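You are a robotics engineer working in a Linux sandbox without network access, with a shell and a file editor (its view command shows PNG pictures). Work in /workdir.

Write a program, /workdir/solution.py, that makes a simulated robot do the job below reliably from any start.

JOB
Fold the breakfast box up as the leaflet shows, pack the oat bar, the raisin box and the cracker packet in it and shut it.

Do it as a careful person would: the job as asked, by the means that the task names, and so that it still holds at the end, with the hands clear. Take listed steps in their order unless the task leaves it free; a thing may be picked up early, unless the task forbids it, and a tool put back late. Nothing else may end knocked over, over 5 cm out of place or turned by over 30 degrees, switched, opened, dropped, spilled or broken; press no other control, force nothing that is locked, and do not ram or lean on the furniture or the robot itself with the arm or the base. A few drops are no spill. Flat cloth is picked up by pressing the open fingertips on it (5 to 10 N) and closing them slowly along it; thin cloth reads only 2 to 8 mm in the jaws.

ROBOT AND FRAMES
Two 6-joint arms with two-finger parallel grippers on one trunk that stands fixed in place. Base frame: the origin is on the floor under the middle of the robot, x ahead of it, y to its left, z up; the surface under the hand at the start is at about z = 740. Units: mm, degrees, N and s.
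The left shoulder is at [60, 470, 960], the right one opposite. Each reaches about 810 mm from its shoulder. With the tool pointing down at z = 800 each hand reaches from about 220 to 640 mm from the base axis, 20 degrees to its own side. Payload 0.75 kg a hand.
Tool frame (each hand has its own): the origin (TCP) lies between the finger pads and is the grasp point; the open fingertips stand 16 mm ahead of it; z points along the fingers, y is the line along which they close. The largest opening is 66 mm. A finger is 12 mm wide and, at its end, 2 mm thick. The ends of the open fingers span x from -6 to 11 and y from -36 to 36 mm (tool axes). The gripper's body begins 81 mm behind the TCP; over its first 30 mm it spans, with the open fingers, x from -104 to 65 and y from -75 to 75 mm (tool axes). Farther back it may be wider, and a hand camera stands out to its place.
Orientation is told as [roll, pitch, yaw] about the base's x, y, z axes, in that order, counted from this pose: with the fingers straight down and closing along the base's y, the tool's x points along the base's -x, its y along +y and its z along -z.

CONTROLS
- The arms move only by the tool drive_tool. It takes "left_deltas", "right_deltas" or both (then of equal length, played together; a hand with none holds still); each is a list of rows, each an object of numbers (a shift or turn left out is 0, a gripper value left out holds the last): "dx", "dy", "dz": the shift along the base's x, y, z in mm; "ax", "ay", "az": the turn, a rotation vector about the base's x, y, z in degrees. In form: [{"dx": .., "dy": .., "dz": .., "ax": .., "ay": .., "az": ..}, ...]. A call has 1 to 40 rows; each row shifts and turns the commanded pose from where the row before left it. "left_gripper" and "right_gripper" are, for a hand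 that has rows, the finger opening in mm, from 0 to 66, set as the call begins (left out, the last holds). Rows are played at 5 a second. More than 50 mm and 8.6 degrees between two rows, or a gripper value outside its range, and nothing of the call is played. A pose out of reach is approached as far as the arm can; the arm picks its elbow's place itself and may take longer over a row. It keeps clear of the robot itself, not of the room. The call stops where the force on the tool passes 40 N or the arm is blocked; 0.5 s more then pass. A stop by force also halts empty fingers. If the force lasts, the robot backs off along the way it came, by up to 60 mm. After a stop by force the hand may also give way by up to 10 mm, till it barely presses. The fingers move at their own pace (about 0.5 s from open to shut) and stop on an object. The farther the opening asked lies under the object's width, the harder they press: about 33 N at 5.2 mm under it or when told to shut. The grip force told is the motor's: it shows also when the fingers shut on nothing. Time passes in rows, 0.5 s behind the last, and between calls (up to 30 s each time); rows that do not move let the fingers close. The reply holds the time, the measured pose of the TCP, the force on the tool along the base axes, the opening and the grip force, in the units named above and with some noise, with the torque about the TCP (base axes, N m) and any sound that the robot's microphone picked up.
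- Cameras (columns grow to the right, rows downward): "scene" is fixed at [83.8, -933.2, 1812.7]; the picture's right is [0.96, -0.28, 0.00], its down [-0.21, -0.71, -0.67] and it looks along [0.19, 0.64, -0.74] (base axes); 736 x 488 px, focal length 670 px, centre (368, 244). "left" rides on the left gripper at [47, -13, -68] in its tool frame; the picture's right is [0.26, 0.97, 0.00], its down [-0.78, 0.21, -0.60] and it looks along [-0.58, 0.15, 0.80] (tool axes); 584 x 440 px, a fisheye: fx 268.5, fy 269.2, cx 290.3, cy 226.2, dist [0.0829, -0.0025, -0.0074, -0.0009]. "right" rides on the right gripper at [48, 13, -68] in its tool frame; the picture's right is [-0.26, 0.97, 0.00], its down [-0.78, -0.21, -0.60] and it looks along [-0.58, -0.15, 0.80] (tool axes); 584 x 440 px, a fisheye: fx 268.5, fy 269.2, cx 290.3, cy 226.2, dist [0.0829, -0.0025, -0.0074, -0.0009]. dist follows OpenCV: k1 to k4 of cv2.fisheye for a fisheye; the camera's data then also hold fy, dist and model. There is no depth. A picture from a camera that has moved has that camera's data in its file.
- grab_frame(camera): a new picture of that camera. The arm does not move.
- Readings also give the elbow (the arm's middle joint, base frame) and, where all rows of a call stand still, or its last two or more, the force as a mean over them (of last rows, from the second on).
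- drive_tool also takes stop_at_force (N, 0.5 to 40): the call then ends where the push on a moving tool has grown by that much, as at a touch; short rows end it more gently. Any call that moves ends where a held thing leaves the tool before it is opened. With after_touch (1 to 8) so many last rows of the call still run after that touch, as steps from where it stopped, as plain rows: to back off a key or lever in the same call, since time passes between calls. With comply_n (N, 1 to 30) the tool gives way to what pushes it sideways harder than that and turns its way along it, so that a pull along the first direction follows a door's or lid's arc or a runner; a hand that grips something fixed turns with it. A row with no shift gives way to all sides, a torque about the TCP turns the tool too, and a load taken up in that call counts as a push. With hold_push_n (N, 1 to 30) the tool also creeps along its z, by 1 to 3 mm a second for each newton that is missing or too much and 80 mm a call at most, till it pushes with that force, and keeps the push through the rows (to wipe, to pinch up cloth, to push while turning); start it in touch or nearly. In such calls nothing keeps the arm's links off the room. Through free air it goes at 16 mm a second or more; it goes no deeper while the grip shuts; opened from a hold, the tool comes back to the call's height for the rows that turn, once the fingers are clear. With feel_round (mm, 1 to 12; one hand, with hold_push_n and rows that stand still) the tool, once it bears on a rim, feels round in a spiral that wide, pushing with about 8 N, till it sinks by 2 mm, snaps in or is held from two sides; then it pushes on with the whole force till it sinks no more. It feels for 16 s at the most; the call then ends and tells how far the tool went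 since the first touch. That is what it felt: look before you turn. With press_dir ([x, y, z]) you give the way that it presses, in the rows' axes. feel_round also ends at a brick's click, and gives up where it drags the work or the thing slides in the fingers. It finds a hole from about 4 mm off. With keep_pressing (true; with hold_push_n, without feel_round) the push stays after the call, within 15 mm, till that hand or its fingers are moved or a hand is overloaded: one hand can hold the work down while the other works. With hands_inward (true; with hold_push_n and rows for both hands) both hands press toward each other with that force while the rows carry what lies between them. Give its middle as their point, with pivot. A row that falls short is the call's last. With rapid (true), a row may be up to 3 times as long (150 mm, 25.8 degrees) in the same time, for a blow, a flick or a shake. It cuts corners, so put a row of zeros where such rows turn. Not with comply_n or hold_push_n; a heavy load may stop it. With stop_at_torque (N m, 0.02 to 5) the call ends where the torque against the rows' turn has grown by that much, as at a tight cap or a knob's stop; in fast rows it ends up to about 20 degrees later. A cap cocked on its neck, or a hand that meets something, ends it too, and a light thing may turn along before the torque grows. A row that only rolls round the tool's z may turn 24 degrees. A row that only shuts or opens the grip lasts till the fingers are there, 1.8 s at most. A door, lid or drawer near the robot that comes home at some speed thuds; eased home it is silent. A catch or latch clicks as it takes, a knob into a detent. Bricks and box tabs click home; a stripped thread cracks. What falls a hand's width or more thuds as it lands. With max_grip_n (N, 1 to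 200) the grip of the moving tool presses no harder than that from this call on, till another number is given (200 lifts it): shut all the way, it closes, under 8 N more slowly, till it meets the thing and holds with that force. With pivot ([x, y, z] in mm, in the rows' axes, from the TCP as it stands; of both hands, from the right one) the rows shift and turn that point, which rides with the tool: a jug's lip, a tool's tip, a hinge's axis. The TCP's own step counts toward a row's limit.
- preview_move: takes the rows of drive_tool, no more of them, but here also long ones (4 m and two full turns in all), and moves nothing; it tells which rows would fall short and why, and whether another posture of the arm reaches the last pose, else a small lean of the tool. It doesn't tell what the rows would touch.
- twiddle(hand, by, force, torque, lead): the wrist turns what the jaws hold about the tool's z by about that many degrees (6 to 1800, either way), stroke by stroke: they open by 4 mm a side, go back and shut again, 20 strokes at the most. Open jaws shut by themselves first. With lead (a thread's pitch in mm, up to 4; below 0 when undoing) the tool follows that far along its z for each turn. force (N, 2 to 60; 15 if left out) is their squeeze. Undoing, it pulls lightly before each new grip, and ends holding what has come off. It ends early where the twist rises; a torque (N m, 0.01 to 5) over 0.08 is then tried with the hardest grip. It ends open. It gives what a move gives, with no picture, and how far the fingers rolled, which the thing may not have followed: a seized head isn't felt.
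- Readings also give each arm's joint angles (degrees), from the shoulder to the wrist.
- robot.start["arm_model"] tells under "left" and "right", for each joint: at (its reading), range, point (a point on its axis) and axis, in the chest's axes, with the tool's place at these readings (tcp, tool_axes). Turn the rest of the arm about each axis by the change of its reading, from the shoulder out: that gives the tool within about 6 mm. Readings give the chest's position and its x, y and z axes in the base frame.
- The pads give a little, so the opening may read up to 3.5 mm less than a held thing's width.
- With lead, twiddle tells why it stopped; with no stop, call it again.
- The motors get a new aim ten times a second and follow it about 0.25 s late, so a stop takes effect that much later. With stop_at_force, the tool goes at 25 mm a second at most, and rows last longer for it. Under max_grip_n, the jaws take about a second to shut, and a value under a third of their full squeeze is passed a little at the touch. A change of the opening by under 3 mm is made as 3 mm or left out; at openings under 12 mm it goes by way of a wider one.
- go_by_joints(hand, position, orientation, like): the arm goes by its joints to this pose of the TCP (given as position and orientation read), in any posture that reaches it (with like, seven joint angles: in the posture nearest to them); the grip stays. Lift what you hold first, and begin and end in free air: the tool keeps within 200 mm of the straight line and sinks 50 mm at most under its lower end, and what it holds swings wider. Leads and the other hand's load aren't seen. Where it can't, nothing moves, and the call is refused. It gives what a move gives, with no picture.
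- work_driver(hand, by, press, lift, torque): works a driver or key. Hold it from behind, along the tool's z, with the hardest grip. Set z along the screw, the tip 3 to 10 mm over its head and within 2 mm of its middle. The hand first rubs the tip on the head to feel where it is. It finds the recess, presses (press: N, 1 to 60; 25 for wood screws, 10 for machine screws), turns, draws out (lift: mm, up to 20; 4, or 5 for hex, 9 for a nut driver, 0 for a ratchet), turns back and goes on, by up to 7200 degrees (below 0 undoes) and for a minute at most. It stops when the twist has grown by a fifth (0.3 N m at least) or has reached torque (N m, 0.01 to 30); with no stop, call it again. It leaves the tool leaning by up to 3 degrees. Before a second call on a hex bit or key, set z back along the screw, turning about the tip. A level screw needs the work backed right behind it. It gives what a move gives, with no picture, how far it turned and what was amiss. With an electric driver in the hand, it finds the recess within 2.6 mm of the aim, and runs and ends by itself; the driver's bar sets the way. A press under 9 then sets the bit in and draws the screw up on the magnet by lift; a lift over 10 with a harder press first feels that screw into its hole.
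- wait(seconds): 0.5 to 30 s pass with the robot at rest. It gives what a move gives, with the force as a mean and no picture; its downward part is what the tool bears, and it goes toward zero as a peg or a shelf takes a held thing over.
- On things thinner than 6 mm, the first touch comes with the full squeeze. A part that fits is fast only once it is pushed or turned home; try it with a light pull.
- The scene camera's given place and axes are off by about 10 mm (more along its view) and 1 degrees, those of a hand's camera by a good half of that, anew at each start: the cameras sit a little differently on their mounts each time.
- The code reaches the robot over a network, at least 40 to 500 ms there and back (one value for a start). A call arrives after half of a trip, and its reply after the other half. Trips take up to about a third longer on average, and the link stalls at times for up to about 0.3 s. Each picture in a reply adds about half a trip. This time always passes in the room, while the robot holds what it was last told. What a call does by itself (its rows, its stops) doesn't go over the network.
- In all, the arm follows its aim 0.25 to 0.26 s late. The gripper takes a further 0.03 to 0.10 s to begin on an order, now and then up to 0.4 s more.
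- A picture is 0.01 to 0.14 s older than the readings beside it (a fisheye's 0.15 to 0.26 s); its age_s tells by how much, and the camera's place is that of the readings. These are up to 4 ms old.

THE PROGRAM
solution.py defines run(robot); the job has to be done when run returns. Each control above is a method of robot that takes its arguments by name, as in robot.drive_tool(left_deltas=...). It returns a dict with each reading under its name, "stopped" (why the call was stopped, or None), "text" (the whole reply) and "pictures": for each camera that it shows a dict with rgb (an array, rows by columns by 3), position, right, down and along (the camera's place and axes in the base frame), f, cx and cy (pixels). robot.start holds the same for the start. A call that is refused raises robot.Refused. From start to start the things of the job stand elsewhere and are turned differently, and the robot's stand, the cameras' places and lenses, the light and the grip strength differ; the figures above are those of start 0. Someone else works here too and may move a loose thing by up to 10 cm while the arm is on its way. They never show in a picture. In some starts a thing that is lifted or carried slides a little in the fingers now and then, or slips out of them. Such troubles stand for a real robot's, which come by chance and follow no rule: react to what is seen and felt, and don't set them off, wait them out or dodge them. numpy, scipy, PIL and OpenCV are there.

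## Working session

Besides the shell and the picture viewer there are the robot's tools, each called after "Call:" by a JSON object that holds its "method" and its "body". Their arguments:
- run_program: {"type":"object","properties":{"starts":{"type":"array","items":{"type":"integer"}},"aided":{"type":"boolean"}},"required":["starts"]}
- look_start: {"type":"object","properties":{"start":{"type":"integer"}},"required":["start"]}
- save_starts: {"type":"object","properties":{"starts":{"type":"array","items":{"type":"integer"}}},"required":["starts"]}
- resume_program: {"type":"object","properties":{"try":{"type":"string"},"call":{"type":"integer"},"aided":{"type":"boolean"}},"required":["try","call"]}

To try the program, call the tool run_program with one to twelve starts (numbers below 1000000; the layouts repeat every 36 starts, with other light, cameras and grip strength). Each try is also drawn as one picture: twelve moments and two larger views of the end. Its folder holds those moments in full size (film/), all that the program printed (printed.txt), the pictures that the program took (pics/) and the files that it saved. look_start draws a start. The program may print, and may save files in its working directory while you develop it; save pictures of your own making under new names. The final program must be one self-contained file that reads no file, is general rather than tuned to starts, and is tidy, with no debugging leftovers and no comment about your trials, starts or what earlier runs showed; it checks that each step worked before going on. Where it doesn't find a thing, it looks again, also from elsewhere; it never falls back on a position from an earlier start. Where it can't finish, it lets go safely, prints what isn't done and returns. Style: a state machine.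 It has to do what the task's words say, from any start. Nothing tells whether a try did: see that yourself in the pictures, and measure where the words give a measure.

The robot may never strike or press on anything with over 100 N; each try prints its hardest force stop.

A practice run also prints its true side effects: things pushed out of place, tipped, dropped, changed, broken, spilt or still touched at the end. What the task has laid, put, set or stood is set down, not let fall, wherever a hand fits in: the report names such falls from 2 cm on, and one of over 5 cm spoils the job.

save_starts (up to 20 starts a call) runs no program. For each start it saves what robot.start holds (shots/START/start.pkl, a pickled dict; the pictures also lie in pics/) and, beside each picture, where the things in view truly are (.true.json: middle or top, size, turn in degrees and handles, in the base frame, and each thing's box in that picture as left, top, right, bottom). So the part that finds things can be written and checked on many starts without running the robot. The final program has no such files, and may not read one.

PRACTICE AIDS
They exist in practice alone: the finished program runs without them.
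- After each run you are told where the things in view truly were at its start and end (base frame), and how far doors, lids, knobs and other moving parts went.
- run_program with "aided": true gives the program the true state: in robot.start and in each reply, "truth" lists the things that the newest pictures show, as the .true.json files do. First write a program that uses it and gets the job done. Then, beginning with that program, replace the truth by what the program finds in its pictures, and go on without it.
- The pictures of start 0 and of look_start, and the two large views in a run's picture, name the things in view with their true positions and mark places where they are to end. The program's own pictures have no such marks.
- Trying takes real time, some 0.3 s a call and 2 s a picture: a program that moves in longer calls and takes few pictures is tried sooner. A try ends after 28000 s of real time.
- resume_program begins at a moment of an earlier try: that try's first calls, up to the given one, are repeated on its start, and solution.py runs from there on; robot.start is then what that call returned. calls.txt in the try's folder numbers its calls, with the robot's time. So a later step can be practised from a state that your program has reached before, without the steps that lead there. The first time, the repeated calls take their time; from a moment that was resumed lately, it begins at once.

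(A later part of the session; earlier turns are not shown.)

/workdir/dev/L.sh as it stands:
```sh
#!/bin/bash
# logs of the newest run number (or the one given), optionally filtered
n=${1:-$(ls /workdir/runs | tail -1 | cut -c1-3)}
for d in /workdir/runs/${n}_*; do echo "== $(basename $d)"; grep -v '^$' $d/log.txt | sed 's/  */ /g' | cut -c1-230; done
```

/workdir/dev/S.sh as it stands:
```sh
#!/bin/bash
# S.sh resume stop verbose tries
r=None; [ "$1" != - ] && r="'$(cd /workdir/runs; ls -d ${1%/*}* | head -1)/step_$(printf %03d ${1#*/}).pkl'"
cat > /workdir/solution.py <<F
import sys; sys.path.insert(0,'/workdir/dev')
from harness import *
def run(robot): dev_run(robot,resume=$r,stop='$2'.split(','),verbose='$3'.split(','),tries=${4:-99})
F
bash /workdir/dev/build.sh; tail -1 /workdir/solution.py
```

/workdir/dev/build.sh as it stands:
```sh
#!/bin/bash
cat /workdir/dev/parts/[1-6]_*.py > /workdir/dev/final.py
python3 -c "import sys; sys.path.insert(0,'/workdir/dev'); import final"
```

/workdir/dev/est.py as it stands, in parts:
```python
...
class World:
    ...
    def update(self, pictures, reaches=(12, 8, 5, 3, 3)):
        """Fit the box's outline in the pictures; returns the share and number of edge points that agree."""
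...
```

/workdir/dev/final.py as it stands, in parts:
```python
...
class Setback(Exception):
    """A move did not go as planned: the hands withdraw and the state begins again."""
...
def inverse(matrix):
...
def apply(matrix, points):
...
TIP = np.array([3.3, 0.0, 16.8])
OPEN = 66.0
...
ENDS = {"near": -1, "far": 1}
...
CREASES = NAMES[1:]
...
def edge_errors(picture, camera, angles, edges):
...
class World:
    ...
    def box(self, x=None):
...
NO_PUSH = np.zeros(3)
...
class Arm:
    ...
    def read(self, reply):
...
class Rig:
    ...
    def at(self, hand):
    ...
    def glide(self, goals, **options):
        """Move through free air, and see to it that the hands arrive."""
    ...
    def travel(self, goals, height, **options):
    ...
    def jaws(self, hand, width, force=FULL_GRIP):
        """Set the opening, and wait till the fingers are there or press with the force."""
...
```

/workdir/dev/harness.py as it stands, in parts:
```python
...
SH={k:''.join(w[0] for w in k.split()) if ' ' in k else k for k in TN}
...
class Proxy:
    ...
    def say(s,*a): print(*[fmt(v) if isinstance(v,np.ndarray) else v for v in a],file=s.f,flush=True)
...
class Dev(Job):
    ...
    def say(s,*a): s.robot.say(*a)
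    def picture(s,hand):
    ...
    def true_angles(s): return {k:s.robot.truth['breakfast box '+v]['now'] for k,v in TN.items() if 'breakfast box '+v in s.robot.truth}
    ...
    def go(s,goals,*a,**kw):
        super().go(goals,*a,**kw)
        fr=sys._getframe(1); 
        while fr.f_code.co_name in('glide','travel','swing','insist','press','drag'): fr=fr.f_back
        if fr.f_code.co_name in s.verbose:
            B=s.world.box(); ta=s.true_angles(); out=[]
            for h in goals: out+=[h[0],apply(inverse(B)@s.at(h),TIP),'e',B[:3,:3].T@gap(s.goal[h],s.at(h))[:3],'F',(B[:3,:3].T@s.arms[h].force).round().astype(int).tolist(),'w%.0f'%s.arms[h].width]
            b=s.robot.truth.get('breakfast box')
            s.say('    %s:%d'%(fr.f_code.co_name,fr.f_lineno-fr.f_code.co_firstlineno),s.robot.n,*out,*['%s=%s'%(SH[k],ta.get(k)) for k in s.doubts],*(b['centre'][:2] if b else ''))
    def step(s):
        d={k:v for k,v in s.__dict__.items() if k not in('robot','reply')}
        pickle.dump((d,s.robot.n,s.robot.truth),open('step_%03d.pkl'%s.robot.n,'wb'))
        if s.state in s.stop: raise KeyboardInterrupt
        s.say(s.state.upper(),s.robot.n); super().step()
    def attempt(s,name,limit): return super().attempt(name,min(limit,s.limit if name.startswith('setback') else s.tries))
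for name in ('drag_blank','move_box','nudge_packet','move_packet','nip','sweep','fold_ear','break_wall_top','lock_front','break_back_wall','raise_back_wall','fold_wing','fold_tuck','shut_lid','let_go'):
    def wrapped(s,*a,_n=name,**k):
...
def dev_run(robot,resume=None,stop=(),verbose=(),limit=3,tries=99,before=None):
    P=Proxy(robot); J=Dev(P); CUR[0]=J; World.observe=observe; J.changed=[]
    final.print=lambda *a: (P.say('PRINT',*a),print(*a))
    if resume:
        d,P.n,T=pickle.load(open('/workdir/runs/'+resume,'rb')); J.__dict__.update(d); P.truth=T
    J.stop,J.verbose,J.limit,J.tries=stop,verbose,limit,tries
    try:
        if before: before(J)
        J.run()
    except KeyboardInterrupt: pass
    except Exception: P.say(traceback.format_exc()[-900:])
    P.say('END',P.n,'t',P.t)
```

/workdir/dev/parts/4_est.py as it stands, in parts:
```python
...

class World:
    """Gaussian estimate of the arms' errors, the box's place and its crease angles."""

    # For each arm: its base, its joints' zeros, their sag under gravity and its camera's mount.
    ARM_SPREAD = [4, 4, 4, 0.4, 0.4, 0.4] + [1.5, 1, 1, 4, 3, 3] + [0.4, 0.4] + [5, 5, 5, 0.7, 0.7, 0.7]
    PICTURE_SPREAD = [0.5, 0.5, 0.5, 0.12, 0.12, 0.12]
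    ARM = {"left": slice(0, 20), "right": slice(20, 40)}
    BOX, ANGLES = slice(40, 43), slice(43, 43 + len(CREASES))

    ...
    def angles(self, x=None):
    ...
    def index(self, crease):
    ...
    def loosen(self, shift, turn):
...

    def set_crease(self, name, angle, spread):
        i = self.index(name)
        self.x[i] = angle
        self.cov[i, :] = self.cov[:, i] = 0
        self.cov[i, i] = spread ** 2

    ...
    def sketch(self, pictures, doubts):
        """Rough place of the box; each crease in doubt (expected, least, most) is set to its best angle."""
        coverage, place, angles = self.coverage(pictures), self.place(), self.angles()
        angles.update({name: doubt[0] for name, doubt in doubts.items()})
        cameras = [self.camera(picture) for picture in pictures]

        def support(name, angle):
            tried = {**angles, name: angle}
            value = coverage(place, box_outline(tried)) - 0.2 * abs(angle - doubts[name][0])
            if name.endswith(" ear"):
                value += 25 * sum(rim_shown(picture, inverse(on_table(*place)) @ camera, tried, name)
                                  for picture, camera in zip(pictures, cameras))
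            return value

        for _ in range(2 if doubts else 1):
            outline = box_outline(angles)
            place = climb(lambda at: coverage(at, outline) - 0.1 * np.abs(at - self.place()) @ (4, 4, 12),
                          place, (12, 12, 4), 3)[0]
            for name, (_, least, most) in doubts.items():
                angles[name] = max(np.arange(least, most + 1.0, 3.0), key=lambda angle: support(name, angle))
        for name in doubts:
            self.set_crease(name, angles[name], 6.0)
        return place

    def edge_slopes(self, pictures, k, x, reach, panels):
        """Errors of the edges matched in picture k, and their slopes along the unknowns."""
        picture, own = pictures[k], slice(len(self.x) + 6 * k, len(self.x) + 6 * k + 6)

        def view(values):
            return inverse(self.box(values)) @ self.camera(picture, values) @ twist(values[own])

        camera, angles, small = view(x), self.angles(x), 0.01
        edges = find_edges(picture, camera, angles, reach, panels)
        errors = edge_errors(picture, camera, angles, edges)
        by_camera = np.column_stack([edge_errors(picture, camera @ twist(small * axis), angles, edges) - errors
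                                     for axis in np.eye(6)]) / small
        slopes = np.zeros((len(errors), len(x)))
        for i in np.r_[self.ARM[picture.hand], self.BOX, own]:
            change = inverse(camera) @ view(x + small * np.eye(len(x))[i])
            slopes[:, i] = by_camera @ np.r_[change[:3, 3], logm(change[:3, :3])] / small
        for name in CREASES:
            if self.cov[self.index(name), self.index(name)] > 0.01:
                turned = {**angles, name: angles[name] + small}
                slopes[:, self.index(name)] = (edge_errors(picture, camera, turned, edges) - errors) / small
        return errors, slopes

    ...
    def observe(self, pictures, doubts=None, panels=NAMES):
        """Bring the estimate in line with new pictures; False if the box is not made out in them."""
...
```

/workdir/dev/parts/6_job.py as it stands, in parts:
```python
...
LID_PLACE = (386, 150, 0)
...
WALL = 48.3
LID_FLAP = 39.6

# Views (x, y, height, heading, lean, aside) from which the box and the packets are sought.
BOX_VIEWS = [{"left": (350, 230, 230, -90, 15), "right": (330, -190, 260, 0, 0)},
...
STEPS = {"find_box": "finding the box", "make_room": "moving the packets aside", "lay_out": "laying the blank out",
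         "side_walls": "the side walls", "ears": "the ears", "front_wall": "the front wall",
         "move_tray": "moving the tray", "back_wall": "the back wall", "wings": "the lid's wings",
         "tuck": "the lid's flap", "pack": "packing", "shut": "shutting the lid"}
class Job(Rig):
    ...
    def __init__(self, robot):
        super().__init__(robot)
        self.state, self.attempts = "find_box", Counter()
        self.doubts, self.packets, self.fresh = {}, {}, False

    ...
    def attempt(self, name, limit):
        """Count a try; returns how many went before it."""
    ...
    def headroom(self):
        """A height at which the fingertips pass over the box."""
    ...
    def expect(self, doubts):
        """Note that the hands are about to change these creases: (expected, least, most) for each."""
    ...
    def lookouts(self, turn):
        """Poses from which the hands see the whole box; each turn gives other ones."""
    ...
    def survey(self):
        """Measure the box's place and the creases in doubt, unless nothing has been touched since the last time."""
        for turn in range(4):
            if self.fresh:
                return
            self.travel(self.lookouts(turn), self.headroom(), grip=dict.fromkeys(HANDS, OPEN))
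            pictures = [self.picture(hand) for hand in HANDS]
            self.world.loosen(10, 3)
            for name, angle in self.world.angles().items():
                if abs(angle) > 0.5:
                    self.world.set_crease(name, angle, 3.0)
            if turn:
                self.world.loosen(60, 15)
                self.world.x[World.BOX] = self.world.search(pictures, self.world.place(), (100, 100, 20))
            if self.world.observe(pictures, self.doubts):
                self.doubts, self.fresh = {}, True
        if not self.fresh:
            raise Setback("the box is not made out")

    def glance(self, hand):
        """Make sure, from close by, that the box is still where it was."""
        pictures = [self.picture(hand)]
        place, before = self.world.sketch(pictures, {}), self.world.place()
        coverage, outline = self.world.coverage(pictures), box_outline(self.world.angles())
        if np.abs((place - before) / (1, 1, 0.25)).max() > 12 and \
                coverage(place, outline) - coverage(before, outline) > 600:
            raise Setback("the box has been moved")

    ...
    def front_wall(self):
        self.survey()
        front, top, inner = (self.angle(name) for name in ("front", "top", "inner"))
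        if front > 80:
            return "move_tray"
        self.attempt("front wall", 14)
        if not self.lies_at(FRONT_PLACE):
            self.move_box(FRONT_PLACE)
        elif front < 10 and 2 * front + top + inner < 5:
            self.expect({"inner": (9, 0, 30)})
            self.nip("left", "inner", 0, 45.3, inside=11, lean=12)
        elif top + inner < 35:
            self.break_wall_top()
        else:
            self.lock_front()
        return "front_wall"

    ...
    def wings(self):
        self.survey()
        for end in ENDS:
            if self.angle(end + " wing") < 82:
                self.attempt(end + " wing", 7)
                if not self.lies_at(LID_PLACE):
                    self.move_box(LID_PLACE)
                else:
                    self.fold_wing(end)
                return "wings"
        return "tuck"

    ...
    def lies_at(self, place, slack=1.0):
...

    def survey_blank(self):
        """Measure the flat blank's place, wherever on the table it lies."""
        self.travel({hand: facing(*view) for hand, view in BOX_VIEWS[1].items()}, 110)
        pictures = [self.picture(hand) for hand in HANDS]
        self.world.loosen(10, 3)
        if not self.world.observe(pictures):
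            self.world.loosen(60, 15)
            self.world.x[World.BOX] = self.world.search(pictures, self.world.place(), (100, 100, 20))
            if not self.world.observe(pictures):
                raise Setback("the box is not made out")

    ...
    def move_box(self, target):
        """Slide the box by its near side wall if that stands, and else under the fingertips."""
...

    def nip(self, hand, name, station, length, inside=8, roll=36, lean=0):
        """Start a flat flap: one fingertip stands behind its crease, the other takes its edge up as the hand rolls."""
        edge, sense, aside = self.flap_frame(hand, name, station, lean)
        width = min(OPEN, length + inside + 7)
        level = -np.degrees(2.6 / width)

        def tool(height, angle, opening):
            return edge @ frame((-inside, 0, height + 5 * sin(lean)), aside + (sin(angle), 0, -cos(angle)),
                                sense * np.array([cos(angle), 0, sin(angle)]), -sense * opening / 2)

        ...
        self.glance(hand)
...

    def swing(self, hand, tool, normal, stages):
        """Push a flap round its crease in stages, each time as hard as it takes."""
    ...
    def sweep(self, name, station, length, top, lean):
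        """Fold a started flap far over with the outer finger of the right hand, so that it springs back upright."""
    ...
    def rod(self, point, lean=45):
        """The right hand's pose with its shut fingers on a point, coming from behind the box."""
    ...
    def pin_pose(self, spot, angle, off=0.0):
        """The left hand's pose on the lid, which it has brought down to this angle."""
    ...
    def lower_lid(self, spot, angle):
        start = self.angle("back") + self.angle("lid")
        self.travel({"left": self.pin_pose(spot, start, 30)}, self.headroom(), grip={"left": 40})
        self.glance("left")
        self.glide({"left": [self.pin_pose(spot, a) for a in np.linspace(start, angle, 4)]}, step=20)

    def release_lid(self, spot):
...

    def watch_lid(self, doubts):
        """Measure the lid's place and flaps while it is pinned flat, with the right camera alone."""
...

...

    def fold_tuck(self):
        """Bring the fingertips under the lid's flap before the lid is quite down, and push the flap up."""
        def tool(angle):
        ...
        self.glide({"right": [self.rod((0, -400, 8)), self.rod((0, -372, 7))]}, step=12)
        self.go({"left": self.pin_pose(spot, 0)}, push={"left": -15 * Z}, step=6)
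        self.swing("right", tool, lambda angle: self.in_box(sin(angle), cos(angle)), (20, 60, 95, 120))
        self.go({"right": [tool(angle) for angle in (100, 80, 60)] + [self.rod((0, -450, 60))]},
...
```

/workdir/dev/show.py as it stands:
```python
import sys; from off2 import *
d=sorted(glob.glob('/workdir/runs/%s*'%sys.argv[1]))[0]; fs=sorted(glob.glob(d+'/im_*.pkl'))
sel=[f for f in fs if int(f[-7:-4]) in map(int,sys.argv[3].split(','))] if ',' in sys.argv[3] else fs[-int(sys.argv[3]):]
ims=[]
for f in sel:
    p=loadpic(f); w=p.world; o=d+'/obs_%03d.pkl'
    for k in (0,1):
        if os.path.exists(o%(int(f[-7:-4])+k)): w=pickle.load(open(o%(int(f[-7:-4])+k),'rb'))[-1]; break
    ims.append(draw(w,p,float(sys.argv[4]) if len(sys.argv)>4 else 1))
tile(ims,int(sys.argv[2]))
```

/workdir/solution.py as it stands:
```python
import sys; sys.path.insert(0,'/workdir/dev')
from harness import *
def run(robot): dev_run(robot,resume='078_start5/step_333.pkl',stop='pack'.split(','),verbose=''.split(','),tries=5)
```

```bash
cd /workdir; dev/L.sh
```

```text
== 080_start5
FRONT_WALL 333
 > nip left inner
FRONT_WALL 341
 survey 344 t656 [386 -52 0.1] err [0.4 1.0 -0.1] 261/280 inner 13/10.7 nfe 92/87.1 ffe 91/87.4 fbe 85/89.5
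 > break_wall_top
FRONT_WALL 361
 survey 364 t702 [385 -51 0.7] err [0.8 0.3 -0.3] 253/267 front 28/28.9 top 43/52.0 inner 13/8.9 nfe 92/87.9 ffe 91/87.6 fbe 85/89.5
 > lock_front
 TEXT 376 heard: click, click
FRONT_WALL 379
 survey 382 t745 [385 -51 0.6] err [0.4 1.5 -0.1] 263/279 front 91/89.5 top 101/80.1 inner 104/98.9 fbe 85/89.4
MOVE_TRAY 382
 packets 384 oat [484 365 8.0]e[5.9 10.5 8.2] cra [363 349 360]e[3.8 6.3 -0.1]
 packets 386 oat [483 361 2.0]e[5.4 6.9 2.3] cra [363 349 360]e[4.2 5.9 -0.2]
 packets 388 oat [481 363 1.0]e[3.4 9.2 0.5] cra [364 335 180]e[4.7 -8.2 -0.4] rai [596 355 178]e[6.3 -1.2 -0.6]
 > move_box
MOVE_TRAY 396
 survey 399 t783 [387 150 0.7] err [1.0 2.1 -0.2] 227/234 top 101/80.1 inner 104/98.9 fbe 85/89.4
BACK_WALL 399
 > break_back_wall
BACK_WALL 412
 survey 415 t818 [387 149 1.1] err [0.8 0.9 0.1] 233/237 top 101/80.2 inner 104/98.9 back 15/13.3 lid -4/-1.5 fbe 85/88.6
 > raise_back_wall
BACK_WALL 424
 survey 427 t854 [386 150 1.5] err [0.4 1.5 -0.5] 246/249 top 101/80.2 inner 104/98.9 back 25/24.4 lid -2/-1.2 fbe 85/89.0
WINGS 427
 > fold_wing near
PRINT Setback at the lid's wings: the left hand fell short
 > let_go
WINGS 432
 survey 437 t870 [387 149 1.5] err [1.3 0.9 -0.5] 295/307 top 100/80.2 inner 105/98.9 back 23/(24.4) lid -0/-1.2 fbe 84/(89.0)
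 > fold_wing near
 lid 443 t881 [387 149 1.5] err [0.9 6.7 -0.5] tilt20 60/64 top 100/(80.2) inner 105/98.8 back 0/19.5 fbe 84/89.0
 > nip right near wing
 lid 453 t899 [387 148 1.6] err [1.3 6.3 -0.4] tilt20 57/64 top 100/(80.2) inner 105/98.8 back 0/19.5 fbe 84/89.0
 > nip right near wing
 lid 464 t919 [388 148 1.5] err [0.6 6.4 -0.5] tilt20 64/66 top 100/(80.2) inner 105/98.8 back 0/19.5 nw 3/2.3 fbe 84/89.0
 > nip right near wing
 lid 474 t937 [388 148 1.5] err [0.9 6.4 -0.5] tilt20 62/65 top 100/(80.2) inner 105/98.8 back 0/19.5 nw 17/15.4 fbe 84/89.0
 > sweep near wing
WINGS 499
 survey 502 t975 [389 154 1.4] err [2.1 0.4 -0.6] 281/300 top 100/80.2 inner 105/98.8 back 20/(21.4) lid 1/-1.3 nw 94/91.8 fbe 84/(88.9)
 > fold_wing far
PRINT Setback at the lid's wings: the box has been moved
 > let_go
WINGS 508
 survey 511 t990 [389 154 1.4] err [2.4 0.2 -0.6] 268/287 front 86/89.5 top 99/80.2 inner 105/98.8 back 21/(21.4) lid -1/-1.3 nw 95/91.8 fbe 84/(88.9)
 > fold_wing far
PRINT Setback at the lid's wings: the box has been moved
 > let_go
WINGS 517
 survey 520 t1005 [389 154 1.4] err [2.5 0.3 -0.6] 277/291 top 98/80.2 inner 106/98.8 back 21/(21.4) lid -0/-1.3 nw 95/91.8 fbe 84/88.9
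 > fold_wing far
 > let_go
PRINT Gave up (setbacks at the lid's wings: 3 tries). Not done: the lid's wings, the lid's flap, packing, shutting the lid.
END 526 t 1016.5
```

```bash
cd /workdir/dev; ls ../runs/080_start5/im_* | tr '\n' ' ' | sed 's#../runs/080_start5/##g'; python3 show.py 080 3 443,445,474,501,502,504 0.8
```

```text
im_335.pkl im_343.pkl im_344.pkl im_346.pkl im_363.pkl im_364.pkl im_366.pkl im_381.pkl im_382.pkl im_384.pkl im_386.pkl im_388.pkl im_390.pkl im_398.pkl im_399.pkl im_401.pkl im_414.pkl im_415.pkl im_417.pkl im_426.pkl im_427.pkl im_436.pkl im_437.pkl im_439.pkl im_443.pkl im_445.pkl im_453.pkl im_455.pkl im_464.pkl im_466.pkl im_474.pkl im_501.pkl im_502.pkl im_504.pkl im_510.pkl im_511.pkl im_513.pkl im_519.pkl im_520.pkl im_522.pkl 
```

View /workdir/pics/m.png

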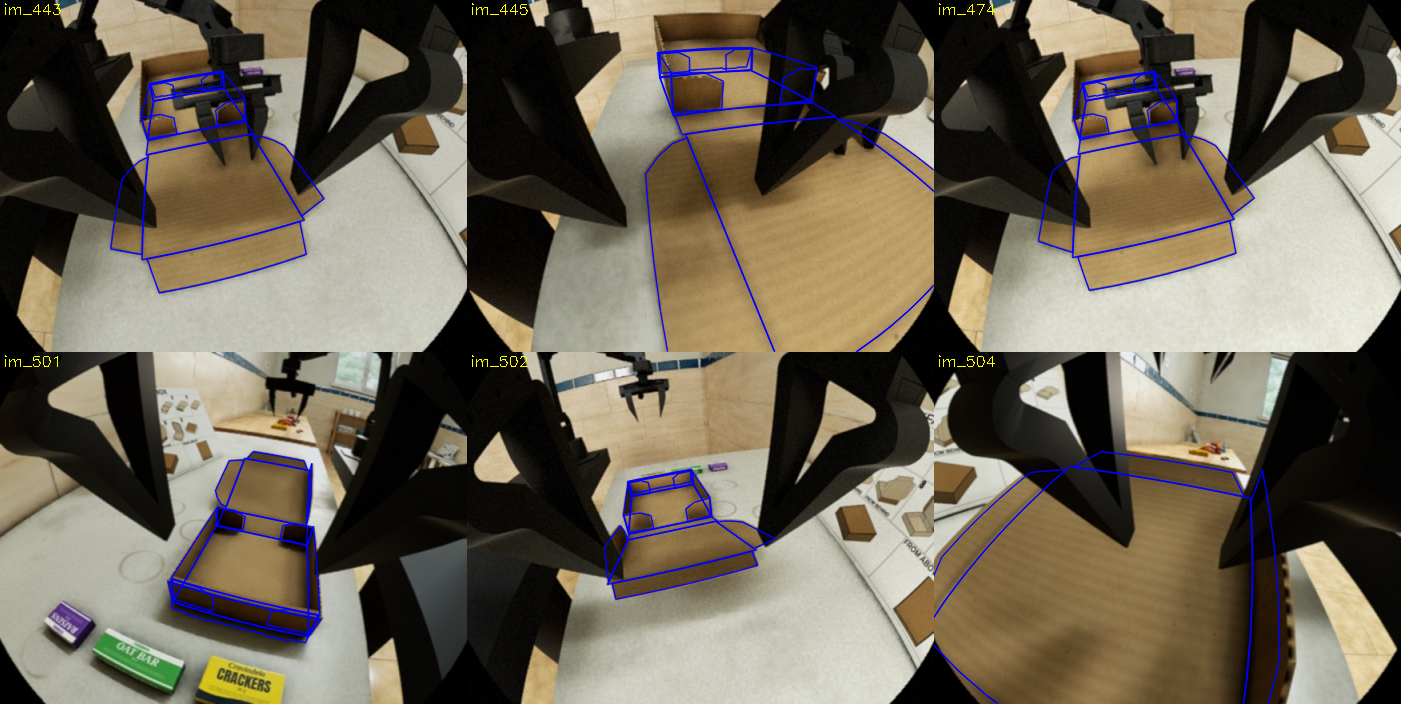

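```bash
cd /workdir; python3 - <<'E'
p='dev/parts/6_job.py'; s=open(p).read()
s=s.replace('''        self.travel({"left": self.pin_pose(spot, start, 30)}, self.headroom(), grip={"left": 40})
        self.glance("left")
        self.glide({"left": [self.pin_pose(spot, a) for a in np.linspace(start, angle, 4)]}, step=20)
''','''        self.travel({"left": self.pin_pose(spot, start, 30), "right": self.lookouts(0)["right"]}, self.headroom(),
                    grip={"left": 40})
        self.glide({"left": [self.pin_pose(spot, a) for a in np.linspace(start, angle, 4)]}, step=20)
''')
s=s.replace('''        """Make sure, from close by, that the box is still where it was."""
        pictures''','''        """Make sure, from close by, that the box is still where it was, unless that has just been measured anew."""
        if self.alarmed:
            self.alarmed = False
            return
        pictures''')
s=s.replace('''            raise Setback("the box has been moved")''','''            self.alarmed = True
            raise Setback("the box has been moved")''')
s=s.replace("self.doubts, self.packets, self.fresh = {}, {}, False","self.doubts, self.packets = {}, {}\n        self.fresh = self.alarmed = False")
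open(p,'w').write(s)
p='dev/harness.py'; s=open(p).read()
s=s.replace('''    def step(s):''','''    def jaws(s,hand,*a,**kw):
        super().jaws(hand,*a,**kw); fr=sys._getframe(1)
        if fr.f_code.co_name in s.verbose: ta=s.true_angles(); s.say('    jaws',s.robot.n,'w%.1f'%s.arms[hand].width,'g%.0f'%s.reply[hand+'_gripper_force'],apply(inverse(s.world.box())@s.at(hand),TIP),*['%s=%s'%(SH[k],ta.get(k)) for k in s.doubts])
    def step(s):''')
open(p,'w').write(s)
E
dev/S.sh 080/427 pack nip 5
```

```text
def run(robot): dev_run(robot,resume='080_start5/step_427.pkl',stop='pack'.split(','),verbose='nip'.split(','),tries=5)
```

Call:
{"method": "resume_program", "body": {"try": "runs/080_start5", "call": 427, "aided": true}}

```text
start 5: the program ran to its end; ended at 1146 s after 168 calls; force stops 0; side effects: none; picture: runs/081_start5/film.png
truly, at the start (base frame, mm): breakfast box middle [337.0, -155.0, 741.0], turned -165.0 degrees; oat bar middle [391.0, 140.0, 750.0], turned -165.0 degrees; breakfast box inside top [337.0, -157.0, 743.0], turned -165.0 degrees; raisin box middle [546.0, 119.0, 749.0], turned -85.0 degrees; cracker packet middle [448.0, 251.0, 750.0], turned -105.0 degrees; breakfast box inner wall middle [291.0, 19.0, 741.0], turned to 0.0 degrees (shut 90.0, open 0.0); breakfast box right side middle [220.0, -186.0, 741.0], turned to 0.0 degrees (shut 90.0, open 0.0); breakfast box wall top middle [297.0, -7.0, 741.0], turned to 0.0 degrees (shut 90.0, open 0.0); breakfast box front wall middle [304.0, -34.0, 741.0], turned to -0.0 degrees (shut 90.0, open 0.0); breakfast box back wall middle [369.0, -277.0, 741.0], turned to -0.0 degrees (shut 90.0, open 0.0); breakfast box left side middle [453.0, -124.0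, 741.0], turned to 0.0 degrees (shut 90.0, open 0.0); breakfast box left front ear middle [420.0, -1.0, 741.0], turned to -0.0 degrees (shut 90.0, open 0.0); breakfast box right front ear middle [187.0, -63.0, 741.0], turned to -0.0 degrees (shut 90.0, open 0.0); breakfast box right back ear middle [252.0, -307.0, 741.0], turned to 0.0 degrees (shut 90.0, open 0.0); breakfast box left back ear middle [485.0, -245.0, 741.0], turned to 0.0 degrees (shut 90.0, open 0.0); breakfast box lid middle [400.0, -393.0, 741.0], turned to 0.0 degrees (shut 90.0, open 0.0)
truly, at the end (base frame, mm): breakfast box middle [382.0, 158.0, 741.0], turned -179.0 degrees; oat bar middle [478.0, 354.0, 750.0], turned -180.0 degrees; breakfast box inside top [382.0, 156.0, 743.0], turned -179.0 degrees; raisin box middle [590.0, 356.0, 749.0], turned -1.0 degrees; cracker packet middle [359.0, 343.0, 750.0], turned 180.0 degrees; breakfast box lid flap middle [389.0, -171.0, 843.0], turned to 66.4 degrees (shut 90.0, open 0.0); breakfast box wall top middle [380.0, 257.0, 790.0], turned to 80.4 degrees (shut 90.0, open 0.0); breakfast box front wall middle [380.0, 260.0, 766.0], turned to 89.5 degrees (shut 90.0, open 0.0); breakfast box inner wall middle [380.0, 253.0, 767.0], turned to 98.7 degrees (shut 90.0, open 0.0); breakfast box lid middle [387.0, -79.0, 791.0], turned to -1.3 degrees (shut 90.0, open 0.0); breakfast box left lid wing middle [479.0, -74.0, 810.0], turned to 90.5 degrees (shut 90.0, open 0.0); breakfast box right lid wing middle [295.0, -78.0, 810.0], turned to 89.1 degrees (shut 90.0, open 0.0); breakfast box right side middle [286.0, 156.0, 766.0], turned to 90.5 degrees (shut 90.0, open 0.0); breakfast box left side middle [479.0, 160.0, 766.0], turned to 89.9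 degrees (shut 90.0, open 0.0); breakfast box right back ear middle [315.0, 58.0, 765.0], turned to 88.8 degrees (shut 90.0, open 0.0); breakfast box left back ear middle [454.0, 61.0, 766.0], turned to 88.8 degrees (shut 90.0, open 0.0)
truly, parts that move: breakfast box inner wall turns from 90 (shut) to 0 (open) degrees: 0 at the start, 0 to 110 on the way, 98.7 at the end; breakfast box right side turns from 90 (shut) to 0 (open) degrees: 0 at the start, 0 to 90.7 on the way, 90.5 at the end; breakfast box wall top turns from 90 (shut) to 0 (open) degrees: 0 at the start, -0.1 to 101.8 on the way, 80.4 at the end; breakfast box front wall turns from 90 (shut) to 0 (open) degrees: -0 at the start, -0.2 to 90.6 on the way, 89.5 at the end; breakfast box back wall turns from 90 (shut) to 0 (open) degrees: -0 at the start, -0.5 to 81.2 on the way, 20.9 at the end; breakfast box left side turns from 90 (shut) to 0 (open) degrees: 0 at the start, 0 to 90.1 on the way, 89.9 at the end; breakfast box left front ear turns from 90 (shut) to 0 (open) degrees: -0 at the start, -0 to 90 on the way, 89.6 at the end; breakfast box right front ear turns from 90 (shut) to 0 (open) degrees: -0 at the start, -0 to 90 on the way, 89.6 at the end
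```

```bash
cd /workdir; dev/L.sh | sed 's/back=[-0-9.]* lid=[-0-9.]*//; s/top 1[0-9]*.(*80.[0-9])* inner [0-9]*.(*98.[0-9])*//'
```

```text
== 081_start5
WINGS 427
 > fold_wing near
 lid 432 t864 [387 148 1.6] err [0.8 6.4 -0.4] tilt19 64/65  back 0/19.3 fbe 85/89.0
 > nip right near wing
 nip:10 433 r [-107 -262 30] e [0.2 0.5 2.2] F [1, 1, 3] w63  nw=0.2 386.0 142.0
 nip:12 435 r [-107 -262 10.2] e [0.2 -0.1 0.2] F [1, 0, 4] w63  nw=0.2 386.0 142.0
 nip:13 436 r [-108 -264 3.0] e [-0.7 -2.2 0.0] F [-1, -3, 17] w62  nw=0.2 386.0 142.0
 nip:14 437 r [-106 -265 2.9] e [-1.3 -2.5 -0.2] F [-5, -8, 21] w58  nw=0.2 386.0 142.0
 jaws 438 w54.0 g17 [-105 -264 2.8]  nw=0.4
 nip:19 439 r [-93 -265 12.6] e [5.3 -3.1 -4.5] F [-1, 0, 10] w32  nw=0.2 386.0 142.0
 nip:20 440 r [-100 -262 54] e [0.9 0.1 -1.2] F [6, 7, -4] w35  nw=0.2 387.0 142.0
 lid 442 t882 [388 148 1.6] err [0.6 6.3 -0.4] tilt19 60/65  back 0/19.3 fbe 85/89.0
 > nip right near wing
 nip:10 443 r [-108 -261 28] e [-0.8 1.2 -0.0] F [1, 1, 3] w63  nw=0.2 387.0 142.0
 nip:12 445 r [-108 -262 9.8] e [-0.8 0.2 -0.2] F [0, 0, 4] w63  nw=0.2 387.0 142.0
 nip:13 446 r [-109 -263 2.9] e [-2.1 -1.4 -0.1] F [-1, -1, 16] w62  nw=0.2 387.0 142.0
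 nip:14 447 r [-108 -264 2.6] e [-3.3 -1.7 -0.5] F [-6, -8, 20] w59  nw=0.2 387.0 142.0
 jaws 448 w53.0 g16 [-106 -264 2.7]  nw=0.5
 nip:19 449 r [-94 -264 12.6] e [3.1 -2.2 -4.3] F [-2, -1, 11] w32  nw=0.2 387.0 142.0
 nip:20 450 r [-100 -262 54] e [1.0 -0.0 -1.1] F [7, 6, -5] w35  nw=0.2 387.0 142.0
 lid 452 t901 [388 148 1.6] err [1.1 5.9 -0.4] tilt19 62/64  back 0/19.3 fbe 85/89.0
 > nip right near wing
 nip:10 453 r [-109 -263 29] e [-1.7 -1.1 0.9] F [1, 1, 4] w63  nw=0.2 387.0 142.0
 nip:12 455 r [-108 -263 9.9] e [-0.9 -1.5 -0.1] F [0, 0, 4] w63  nw=0.2 387.0 142.0
 nip:13 456 r [-109 -265 2.8] e [-1.6 -3.3 -0.2] F [-3, -6, 19] w62  nw=0.2 387.0 142.0
 nip:14 457 r [-107 -266 2.7] e [-2.2 -3.5 -0.4] F [-7, -10, 22] w58  nw=0.2 387.0 142.0
 jaws 458 w54.3 g16 [-105 -266 2.8]  nw=0.5
 nip:19 459 r [-94 -266 12.4] e [4.2 -4.0 -4.8] F [-3, -4, 11] w32  nw=4.3 387.0 142.0
 nip:20 460 r [-100 -262 55] e [1.3 -0.2 -1.0] F [7, 7, -4] w35  nw=4.3 387.0 142.0
 lid 462 t919 [388 148 1.6] err [0.6 7.1 -0.4] tilt19 61/64  back 0/19.3 nw 5/4.3 fbe 85/89.0
 > nip right near wing
 nip:10 463 r [-109 -261 28] e [-2.0 0.9 -0.0] F [2, 2, 4] w63  nw=4.3 387.0 141.0
 nip:12 465 r [-109 -262 8.4] e [-2.0 -0.0 -1.5] F [0, -1, 4] w63  nw=4.3 387.0 141.0
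 nip:13 466 r [-110 -263 2.7] e [-3.0 -1.3 -0.3] F [-2, -2, 17] w62  nw=4.3 387.0 141.0
 nip:14 467 r [-108 -263 2.8] e [-3.0 -1.3 -0.3] F [-8, -10, 23] w58  nw=4.3 387.0 141.0
 jaws 468 w52.6 g15 [-105 -263 2.7]  nw=4.2
 nip:19 469 r [-106 -263 15.1] e [-8.6 -0.9 -2.0] F [-12, -10, 21] w40  nw=41.1 387.0 141.0
 nip:20 470 r [-100 -262 56] e [0.5 0.5 0.3] F [8, 7, -5] w43  nw=16.5 388.0 142.0
 lid 472 t938 [388 148 1.5] err [0.5 6.8 -0.5] tilt19 62/65  back 0/19.2 nw 18/16.5 fbe 85/89.0
 > sweep near wing
WINGS 495
 survey 498 t974 [392 153 1.2] err [1.2 1.8 0.2] 289/314  back 18/(19.4) lid -0/-1.7 nw 93/89.3 fbe 84/(88.9)
 > fold_wing far
 lid 503 t984 [392 152 1.3] err [0.8 5.9 0.3] tilt19 58/62  back 0/18.5 nw 92/89.2 fbe 84/88.9
 > nip right far wing
 nip:10 504 r [109 -261 32] e [1.9 0.7 3.7] F [3, 1, 3] w63  fw=0.3 391.0 146.0
 nip:12 506 r [108 -262 13.1] e [1.2 0.3 3.1] F [2, 1, 4] w63  fw=0.3 391.0 146.0
 nip:13 507 r [105 -264 2.3] e [-1.5 -1.9 -0.7] F [-6, -5, 13] w62  fw=0.3 391.0 146.0
 nip:14 508 r [105 -264 2.2] e [0.9 -2.0 -0.9] F [12, 8, 8] w58  fw=0.3 391.0 146.0
 nip:16 509 r [105 -265 2.3] e [0.1 -2.7 -0.8] F [6, 6, 16] w57  fw=0.3 391.0 146.0
 nip:16 510 r [105 -265 2.1] e [0.2 -2.7 -1.0] F [13, 8, 21] w57  fw=0.3 391.0 146.0
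 jaws 511 w53.8 g16 [104 -265 2.1]  fw=0.3
 nip:19 512 r [91 -264 11.1] e [-7.1 -1.2 -5.9] F [0, 4, 28] w31  fw=0.7 391.0 146.0
 nip:20 513 r [102 -261 52] e [1.4 1.0 -3.1] F [0, 0, -5] w34  fw=0.7 391.0 146.0
 lid 515 t1005 [391 152 1.3] err [0.4 5.9 0.3] tilt19 58/61  back 0/18.5 nw 92/89.2 fbe 84/88.9
 > nip right far wing
 nip:10 516 r [108 -262 32] e [1.1 -0.1 3.7] F [2, 1, 3] w63  fw=0.7 391.0 146.0
 nip:12 518 r [108 -262 12.2] e [0.8 -0.4 2.2] F [-1, 0, 3] w63  fw=0.7 391.0 146.0
 nip:13 519 r [106 -263 2.1] e [-0.9 -1.3 -0.9] F [4, 2, 15] w62  fw=0.7 391.0 146.0
 nip:14 520 r [106 -263 2.0] e [1.2 -1.2 -1.1] F [10, 6, 8] w59  fw=0.7 391.0 146.0
 nip:16 521 r [105 -264 2.1] e [0.6 -1.7 -1.0] F [2, 1, 18] w58  fw=0.7 391.0 146.0
 jaws 522 w53.6 g16 [104 -264 2.1]  fw=0.8
 nip:19 523 r [93 -264 11.4] e [-4.7 -1.7 -5.7] F [6, 7, 16] w30  fw=7.8 391.0 146.0
 nip:20 524 r [100 -262 53] e [-1.1 0.3 -2.2] F [0, 1, -6] w33  fw=7.8 391.0 146.0
 lid 526 t1025 [392 151 1.3] err [0.7 6.3 0.3] tilt19 57/62  back 0/18.5 nw 92/89.2 fbe 84/88.9 fw 9/7.8
 > sweep far wing
WINGS 549
 survey 552 t1062 [398 149 -2.0] err [2.3 1.1 -0.0] 281/297  back 18/(19.6) lid 0/-1.4 nw 93/89.2 fbe 85/(88.9) fw 92/90.6
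TUCK 552
 > move_box
TUCK 560
 survey 563 t1085 [388 152 1.0] err [1.6 0.7 0.0] 296/310  nw 92/89.2 fbe 85/(88.8)
 > fold_tuck
TUCK 575
 survey 578 t1114 [385 156 1.1] err [1.9 -0.0 0.1] 289/313 front 86/89.5 top 97/80.3 inner 105/98.7 back 18/(19.8) lid 0/-1.6 tuck 47/60.6 fbe 85/(88.8)
 > fold_tuck
TUCK 592
 survey 595 t1145 [385 158 0.9] err [2.7 0.5 -0.1] 286/322 front 85/89.5 top 95/80.4 inner 104/98.7 back 19/(20.9) lid 1/-1.3 tuck 49/66.4 nw 92/89.1 fbe 85/(88.8)
END 595 t 1145.2
```

```bash
cd /workdir/dev; python3 show.py 081 2 577,578 1.2; python3 t23.py tuck 081_start5/obs_578 081_start5/obs_595 081_start5/obs_563
```

```text
081_start5/obs_578 tuck true 60.6 rim 60.0 29.5 second 23.4 at 27 | cov at 87: -20 | both 60.0 margin 116
081_start5/obs_595 tuck true 66.4 rim 66.0 27.7 second 21.8 at 24 | cov at 87: -54 | both 66.0 margin 93
081_start5/obs_563 tuck true 0.8 rim 0.0 35.9 second 20.3 at 111 | cov at 87: -1185 | both 0.0 margin 1271
```

View /workdir/pics/m.png

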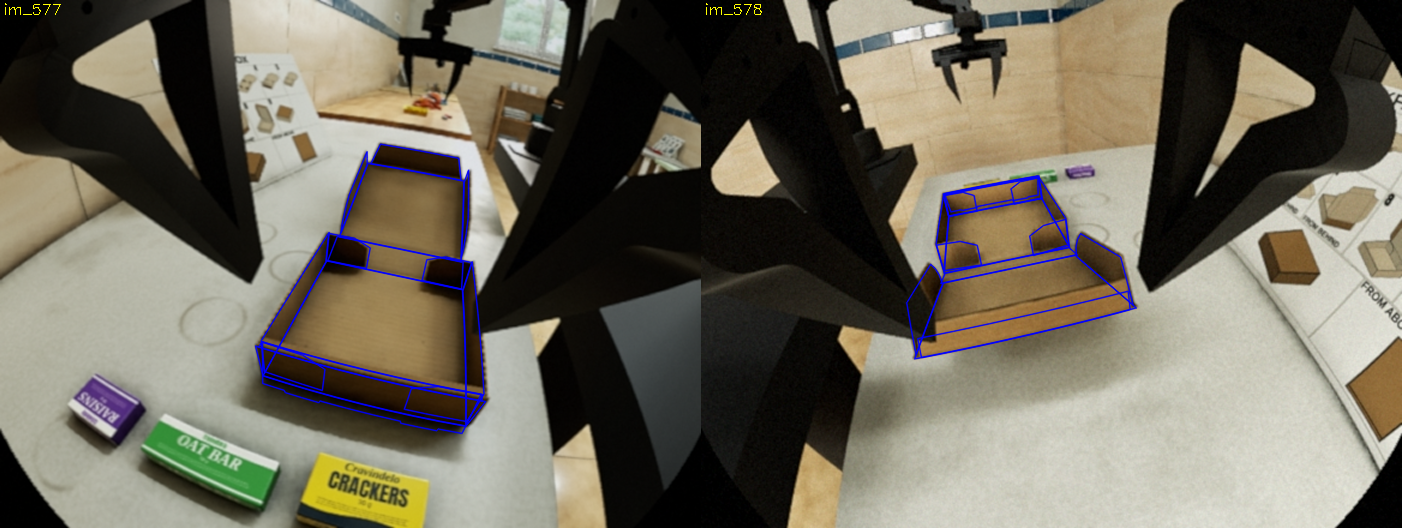

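```bash
cd /workdir; python3 - <<'E'
p='dev/parts/4_est.py'; s=open(p).read()
s=s.replace('''if name.endswith(" ear"):''','''if name in SEEN_AGAINST_CARD:''')
s=s.replace("self.set_crease(name, angles[name], 6.0)","self.set_crease(name, angles[name], 1.0 if name in SEEN_AGAINST_CARD else 6.0)")
s=s.replace('''class World:''','''SEEN_AGAINST_CARD = [name for name in CREASES if name.endswith((" ear", "tuck"))]


class World:''')
s=s.replace('''    def set_crease(self, name''','''    def loose_creases(self):
        return [name for name in CREASES if self.cov[self.index(name), self.index(name)] > 0.01]

    def set_crease(self, name''')
s=s.replace('''        for name in CREASES:
            if self.cov[self.index(name), self.index(name)] > 0.01:
                turned = {**angles, name: angles[name] + small}
                slopes[:, self.index(name)] = (edge_errors(picture, camera, turned, edges) - errors) / small
''','''        for name in self.loose_creases():
            turned = {**angles, name: angles[name] + small}
            slopes[:, self.index(name)] = (edge_errors(picture, camera, turned, edges) - errors) / small
''')
open(p,'w').write(s)
p='dev/parts/6_job.py'; s=open(p).read()
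s=s.replace('''            for name, angle in self.world.angles().items():
                if abs(angle) > 0.5:
                    self.world.set_crease(name, angle, 3.0)
''','''            for name in self.world.loose_creases():
                self.world.set_crease(name, self.angle(name), 1.0 if name in SEEN_AGAINST_CARD else 3.0)
''')
s=s.replace('''        if front > 80:
            return "move_tray"''','''        if front > 80:
            for name, angle in LOCKED_FRONT.items():
                self.world.set_crease(name, angle, 0.05)
            return "move_tray"''')
s=s.replace('''LID_FLAP = 39.6
''','''LID_FLAP = 39.6
LOCKED_FRONT = {"front": 89.5, "top": 80.5, "inner": 99.0}
''')
s=s.replace('''                self.attempt(end + " wing", 7)
                if not self.lies_at(LID_PLACE):
                    self.move_box(LID_PLACE)
''','''                self.attempt(end + " wing", 9)
                if not self.lies_at(LID_PLACE):
                    self.move_box(LID_PLACE)
                elif self.angle(end + " wing") < 10:
                    self.start_wing(end)
''')
a=s.index("    def watch_lid(self"); b=s.index("    def fold_tuck(self")
s=s[:a]+'''    def pin_lid(self, spot):
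        self.go({"left": self.pin_pose(spot, 0)}, push={"left": -15 * Z}, step=6)

    def start_wing(self, end):
        """Bring the fingertips under a wing before the lid is quite down; they bend the wing up as the lid sinks."""
        spot, across = (0, -215), 117 * ENDS[end]
        self.expect({"back": (self.angle("back"), 0, 45), "lid": (0, -21, 21), end + " wing": (22, 0, 60)})
        self.lower_lid(spot, 12)
        self.travel({"right": self.rod((across, -385, 25))}, 110, grip={"right": 0})
        self.glide({"right": [self.rod((across, -355, 9)), self.rod((across, -318, 8))]}, step=12)
        self.pin_lid(spot)
        self.go({"right": self.rod((across, -316, 11))}, push={"right": 5 * Z}, rest=1)
        self.go({"right": [self.rod((across, -345, 10)), self.rod((across, -450, 60))]}, push={"right": NO_PUSH}, step=20)
        self.release_lid(spot)

    def fold_wing(self, end):
        name, spot = end + " wing", (-45 * ENDS[end], -228)
        self.expect({"back": (self.angle("back"), 0, 45), "lid": (0, -21, 21), name: (92, 0, 120)})
        self.lower_lid(spot, 4)
        self.pin_lid(spot)
        self.travel({"right": self.rod((0, -400, 130), 12)}, 110, grip={"right": OPEN})
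        for crease in ("back", "lid"):
            self.world.set_crease(crease, 0, 0.05)
        self.world.loosen(4, 1.5)
        if not self.world.observe([self.picture("right")], panels=("lid", "tuck", "near wing", "far wing")):
            raise Setback("the lid is not made out")
        self.sweep(name, -262, LID_FLAP, 172, 15)
        self.travel({"right": self.rod((0, -430, 130), 12)}, 110)
        self.release_lid(spot)

'''+s[b:]
s=s.replace('''        self.go({"left": self.pin_pose(spot, 0)}, push={"left": -15 * Z}, step=6)
        self.swing("right"''','''        self.pin_lid(spot)
        self.swing("right"''')
s=s.replace('''    def nip(self, hand, name, station, length, inside=8, roll=36, lean=0):''','''    def nip(self, hand, name, station, length, inside=8, roll=36, lean=0):''')
open(p,'w').write(s)
p='dev/harness.py'; s=open(p).read()
a=s.index("    def watch_lid"); b=s.index("    def survey_blank")
s=s[:a]+s[b:]
s=s.replace("'fold_wing',","'fold_wing','start_wing',").replace("'insist','press','drag')","'insist','press','drag','pin_lid')")
s=s.replace("J.__dict__.update(d); P.truth=T","J.__dict__.update(d); P.truth=T\n        if J.state in list(STEPS)[6:]: [J.world.set_crease(k,v,0.05) for k,v in LOCKED_FRONT.items()]")
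open(p,'w').write(s)
E
dev/S.sh 080/427 "" start_wing 5
```

```text
def run(robot): dev_run(robot,resume='080_start5/step_427.pkl',stop=''.split(','),verbose='start_wing'.split(','),tries=5)
```

Call:
{"method": "resume_program", "body": {"try": "runs/080_start5", "call": 427, "aided": true}}

```text
start 5: the program ran to its end; ended at 980 s after 59 calls; force stops 0; side effects: none; picture: runs/082_start5/film.png
truly, at the start (base frame, mm): breakfast box middle [337.0, -155.0, 741.0], turned -165.0 degrees; oat bar middle [391.0, 140.0, 750.0], turned -165.0 degrees; breakfast box inside top [337.0, -157.0, 743.0], turned -165.0 degrees; raisin box middle [546.0, 119.0, 749.0], turned -85.0 degrees; cracker packet middle [448.0, 251.0, 750.0], turned -105.0 degrees; breakfast box inner wall middle [291.0, 19.0, 741.0], turned to 0.0 degrees (shut 90.0, open 0.0); breakfast box right side middle [220.0, -186.0, 741.0], turned to 0.0 degrees (shut 90.0, open 0.0); breakfast box wall top middle [297.0, -7.0, 741.0], turned to 0.0 degrees (shut 90.0, open 0.0); breakfast box front wall middle [304.0, -34.0, 741.0], turned to -0.0 degrees (shut 90.0, open 0.0); breakfast box back wall middle [369.0, -277.0, 741.0], turned to -0.0 degrees (shut 90.0, open 0.0); breakfast box left side middle [453.0, -124.0, 741.0], turned to 0.0 degrees (shut 90.0, open 0.0); breakfast box left front ear middle [420.0, -1.0, 741.0], turned to -0.0 degrees (shut 90.0, open 0.0); breakfast box right front ear middle [187.0, -63.0, 741.0], turned to -0.0 degrees (shut 90.0, open 0.0); breakfast box right back ear middle [252.0, -307.0, 741.0], turned to 0.0 degrees (shut 90.0, open 0.0); breakfast box left back ear middle [485.0, -245.0, 741.0], turned to 0.0 degrees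 (shut 90.0, open 0.0); breakfast box lid middle [400.0, -393.0, 741.0], turned to 0.0 degrees (shut 90.0, open 0.0)
truly, at the end (base frame, mm): breakfast box middle [391.0, 158.0, 741.0], turned 180.0 degrees; oat bar middle [478.0, 354.0, 750.0], turned -180.0 degrees; breakfast box inside top [391.0, 156.0, 743.0], turned 180.0 degrees; raisin box middle [590.0, 356.0, 749.0], turned -1.0 degrees; cracker packet middle [359.0, 343.0, 750.0], turned 180.0 degrees; breakfast box lid flap middle [388.0, -190.0, 828.0], turned to 0.7 degrees (shut 90.0, open 0.0); breakfast box wall top middle [392.0, 256.0, 790.0], turned to 80.2 degrees (shut 90.0, open 0.0); breakfast box front wall middle [392.0, 259.0, 766.0], turned to 89.5 degrees (shut 90.0, open 0.0); breakfast box inner wall middle [392.0, 252.0, 767.0], turned to 98.8 degrees (shut 90.0, open 0.0); breakfast box lid middle [389.0, -80.0, 790.0], turned to -1.3 degrees (shut 90.0, open 0.0); breakfast box left lid wing middle [500.0, -84.0, 791.0], turned to 0.5 degrees (shut 90.0, open 0.0); breakfast box right lid wing middle [278.0, -82.0, 791.0], turned to 0.4 degrees (shut 90.0, open 0.0); breakfast box right side middle [295.0, 158.0, 766.0], turned to 90.6 degrees (shut 90.0, open 0.0); breakfast box left side middle [487.0, 157.0, 766.0], turned to 90.0 degrees (shut 90.0, open 0.0); breakfast box right back ear middle [321.0, 59.0, 765.0], turned to 88.7 degrees (shut 90.0, open 0.0); breakfast box left back ear middle [460.0, 58.0, 765.0], turned to 88.8 degrees (shut 90.0, open 0.0)
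truly, parts that move: breakfast box inner wall turns from 90 (shut) to 0 (open) degrees: 0 at the start, 0 to 98.9 on the way, 98.8 at the end; breakfast box right side turns from 90 (shut) to 0 (open) degrees: 0 at the start, 0 to 90.7 on the way, 90.6 at the end; breakfast box wall top turns from 90 (shut) to 0 (open) degrees: 0 at the start, 0 to 80.2 on the way, 80.2 at the end; breakfast box front wall turns from 90 (shut) to 0 (open) degrees: -0 at the start, -0 to 89.5 on the way, 89.5 at the end; breakfast box back wall turns from 90 (shut) to 0 (open) degrees: -0 at the start, -0 to 24.4 on the way, 20.5 at the end; breakfast box left side turns from 90 (shut) to 0 (open) degrees: 0 at the start, 0 to 90.1 on the way, 90 at the end; breakfast box left front ear turns from 90 (shut) to 0 (open) degrees: -0 at the start, -0 to -0 on the way, -0 at the end; breakfast box right front ear turns from 90 (shut) to 0 (open) degrees: -0 at the start, -0 to 89.6 on the way, 89.6 at the end
Gave up (near wing: 5 tries). Not done: the lid's wings, the lid's flap, packing, shutting the lid.
```

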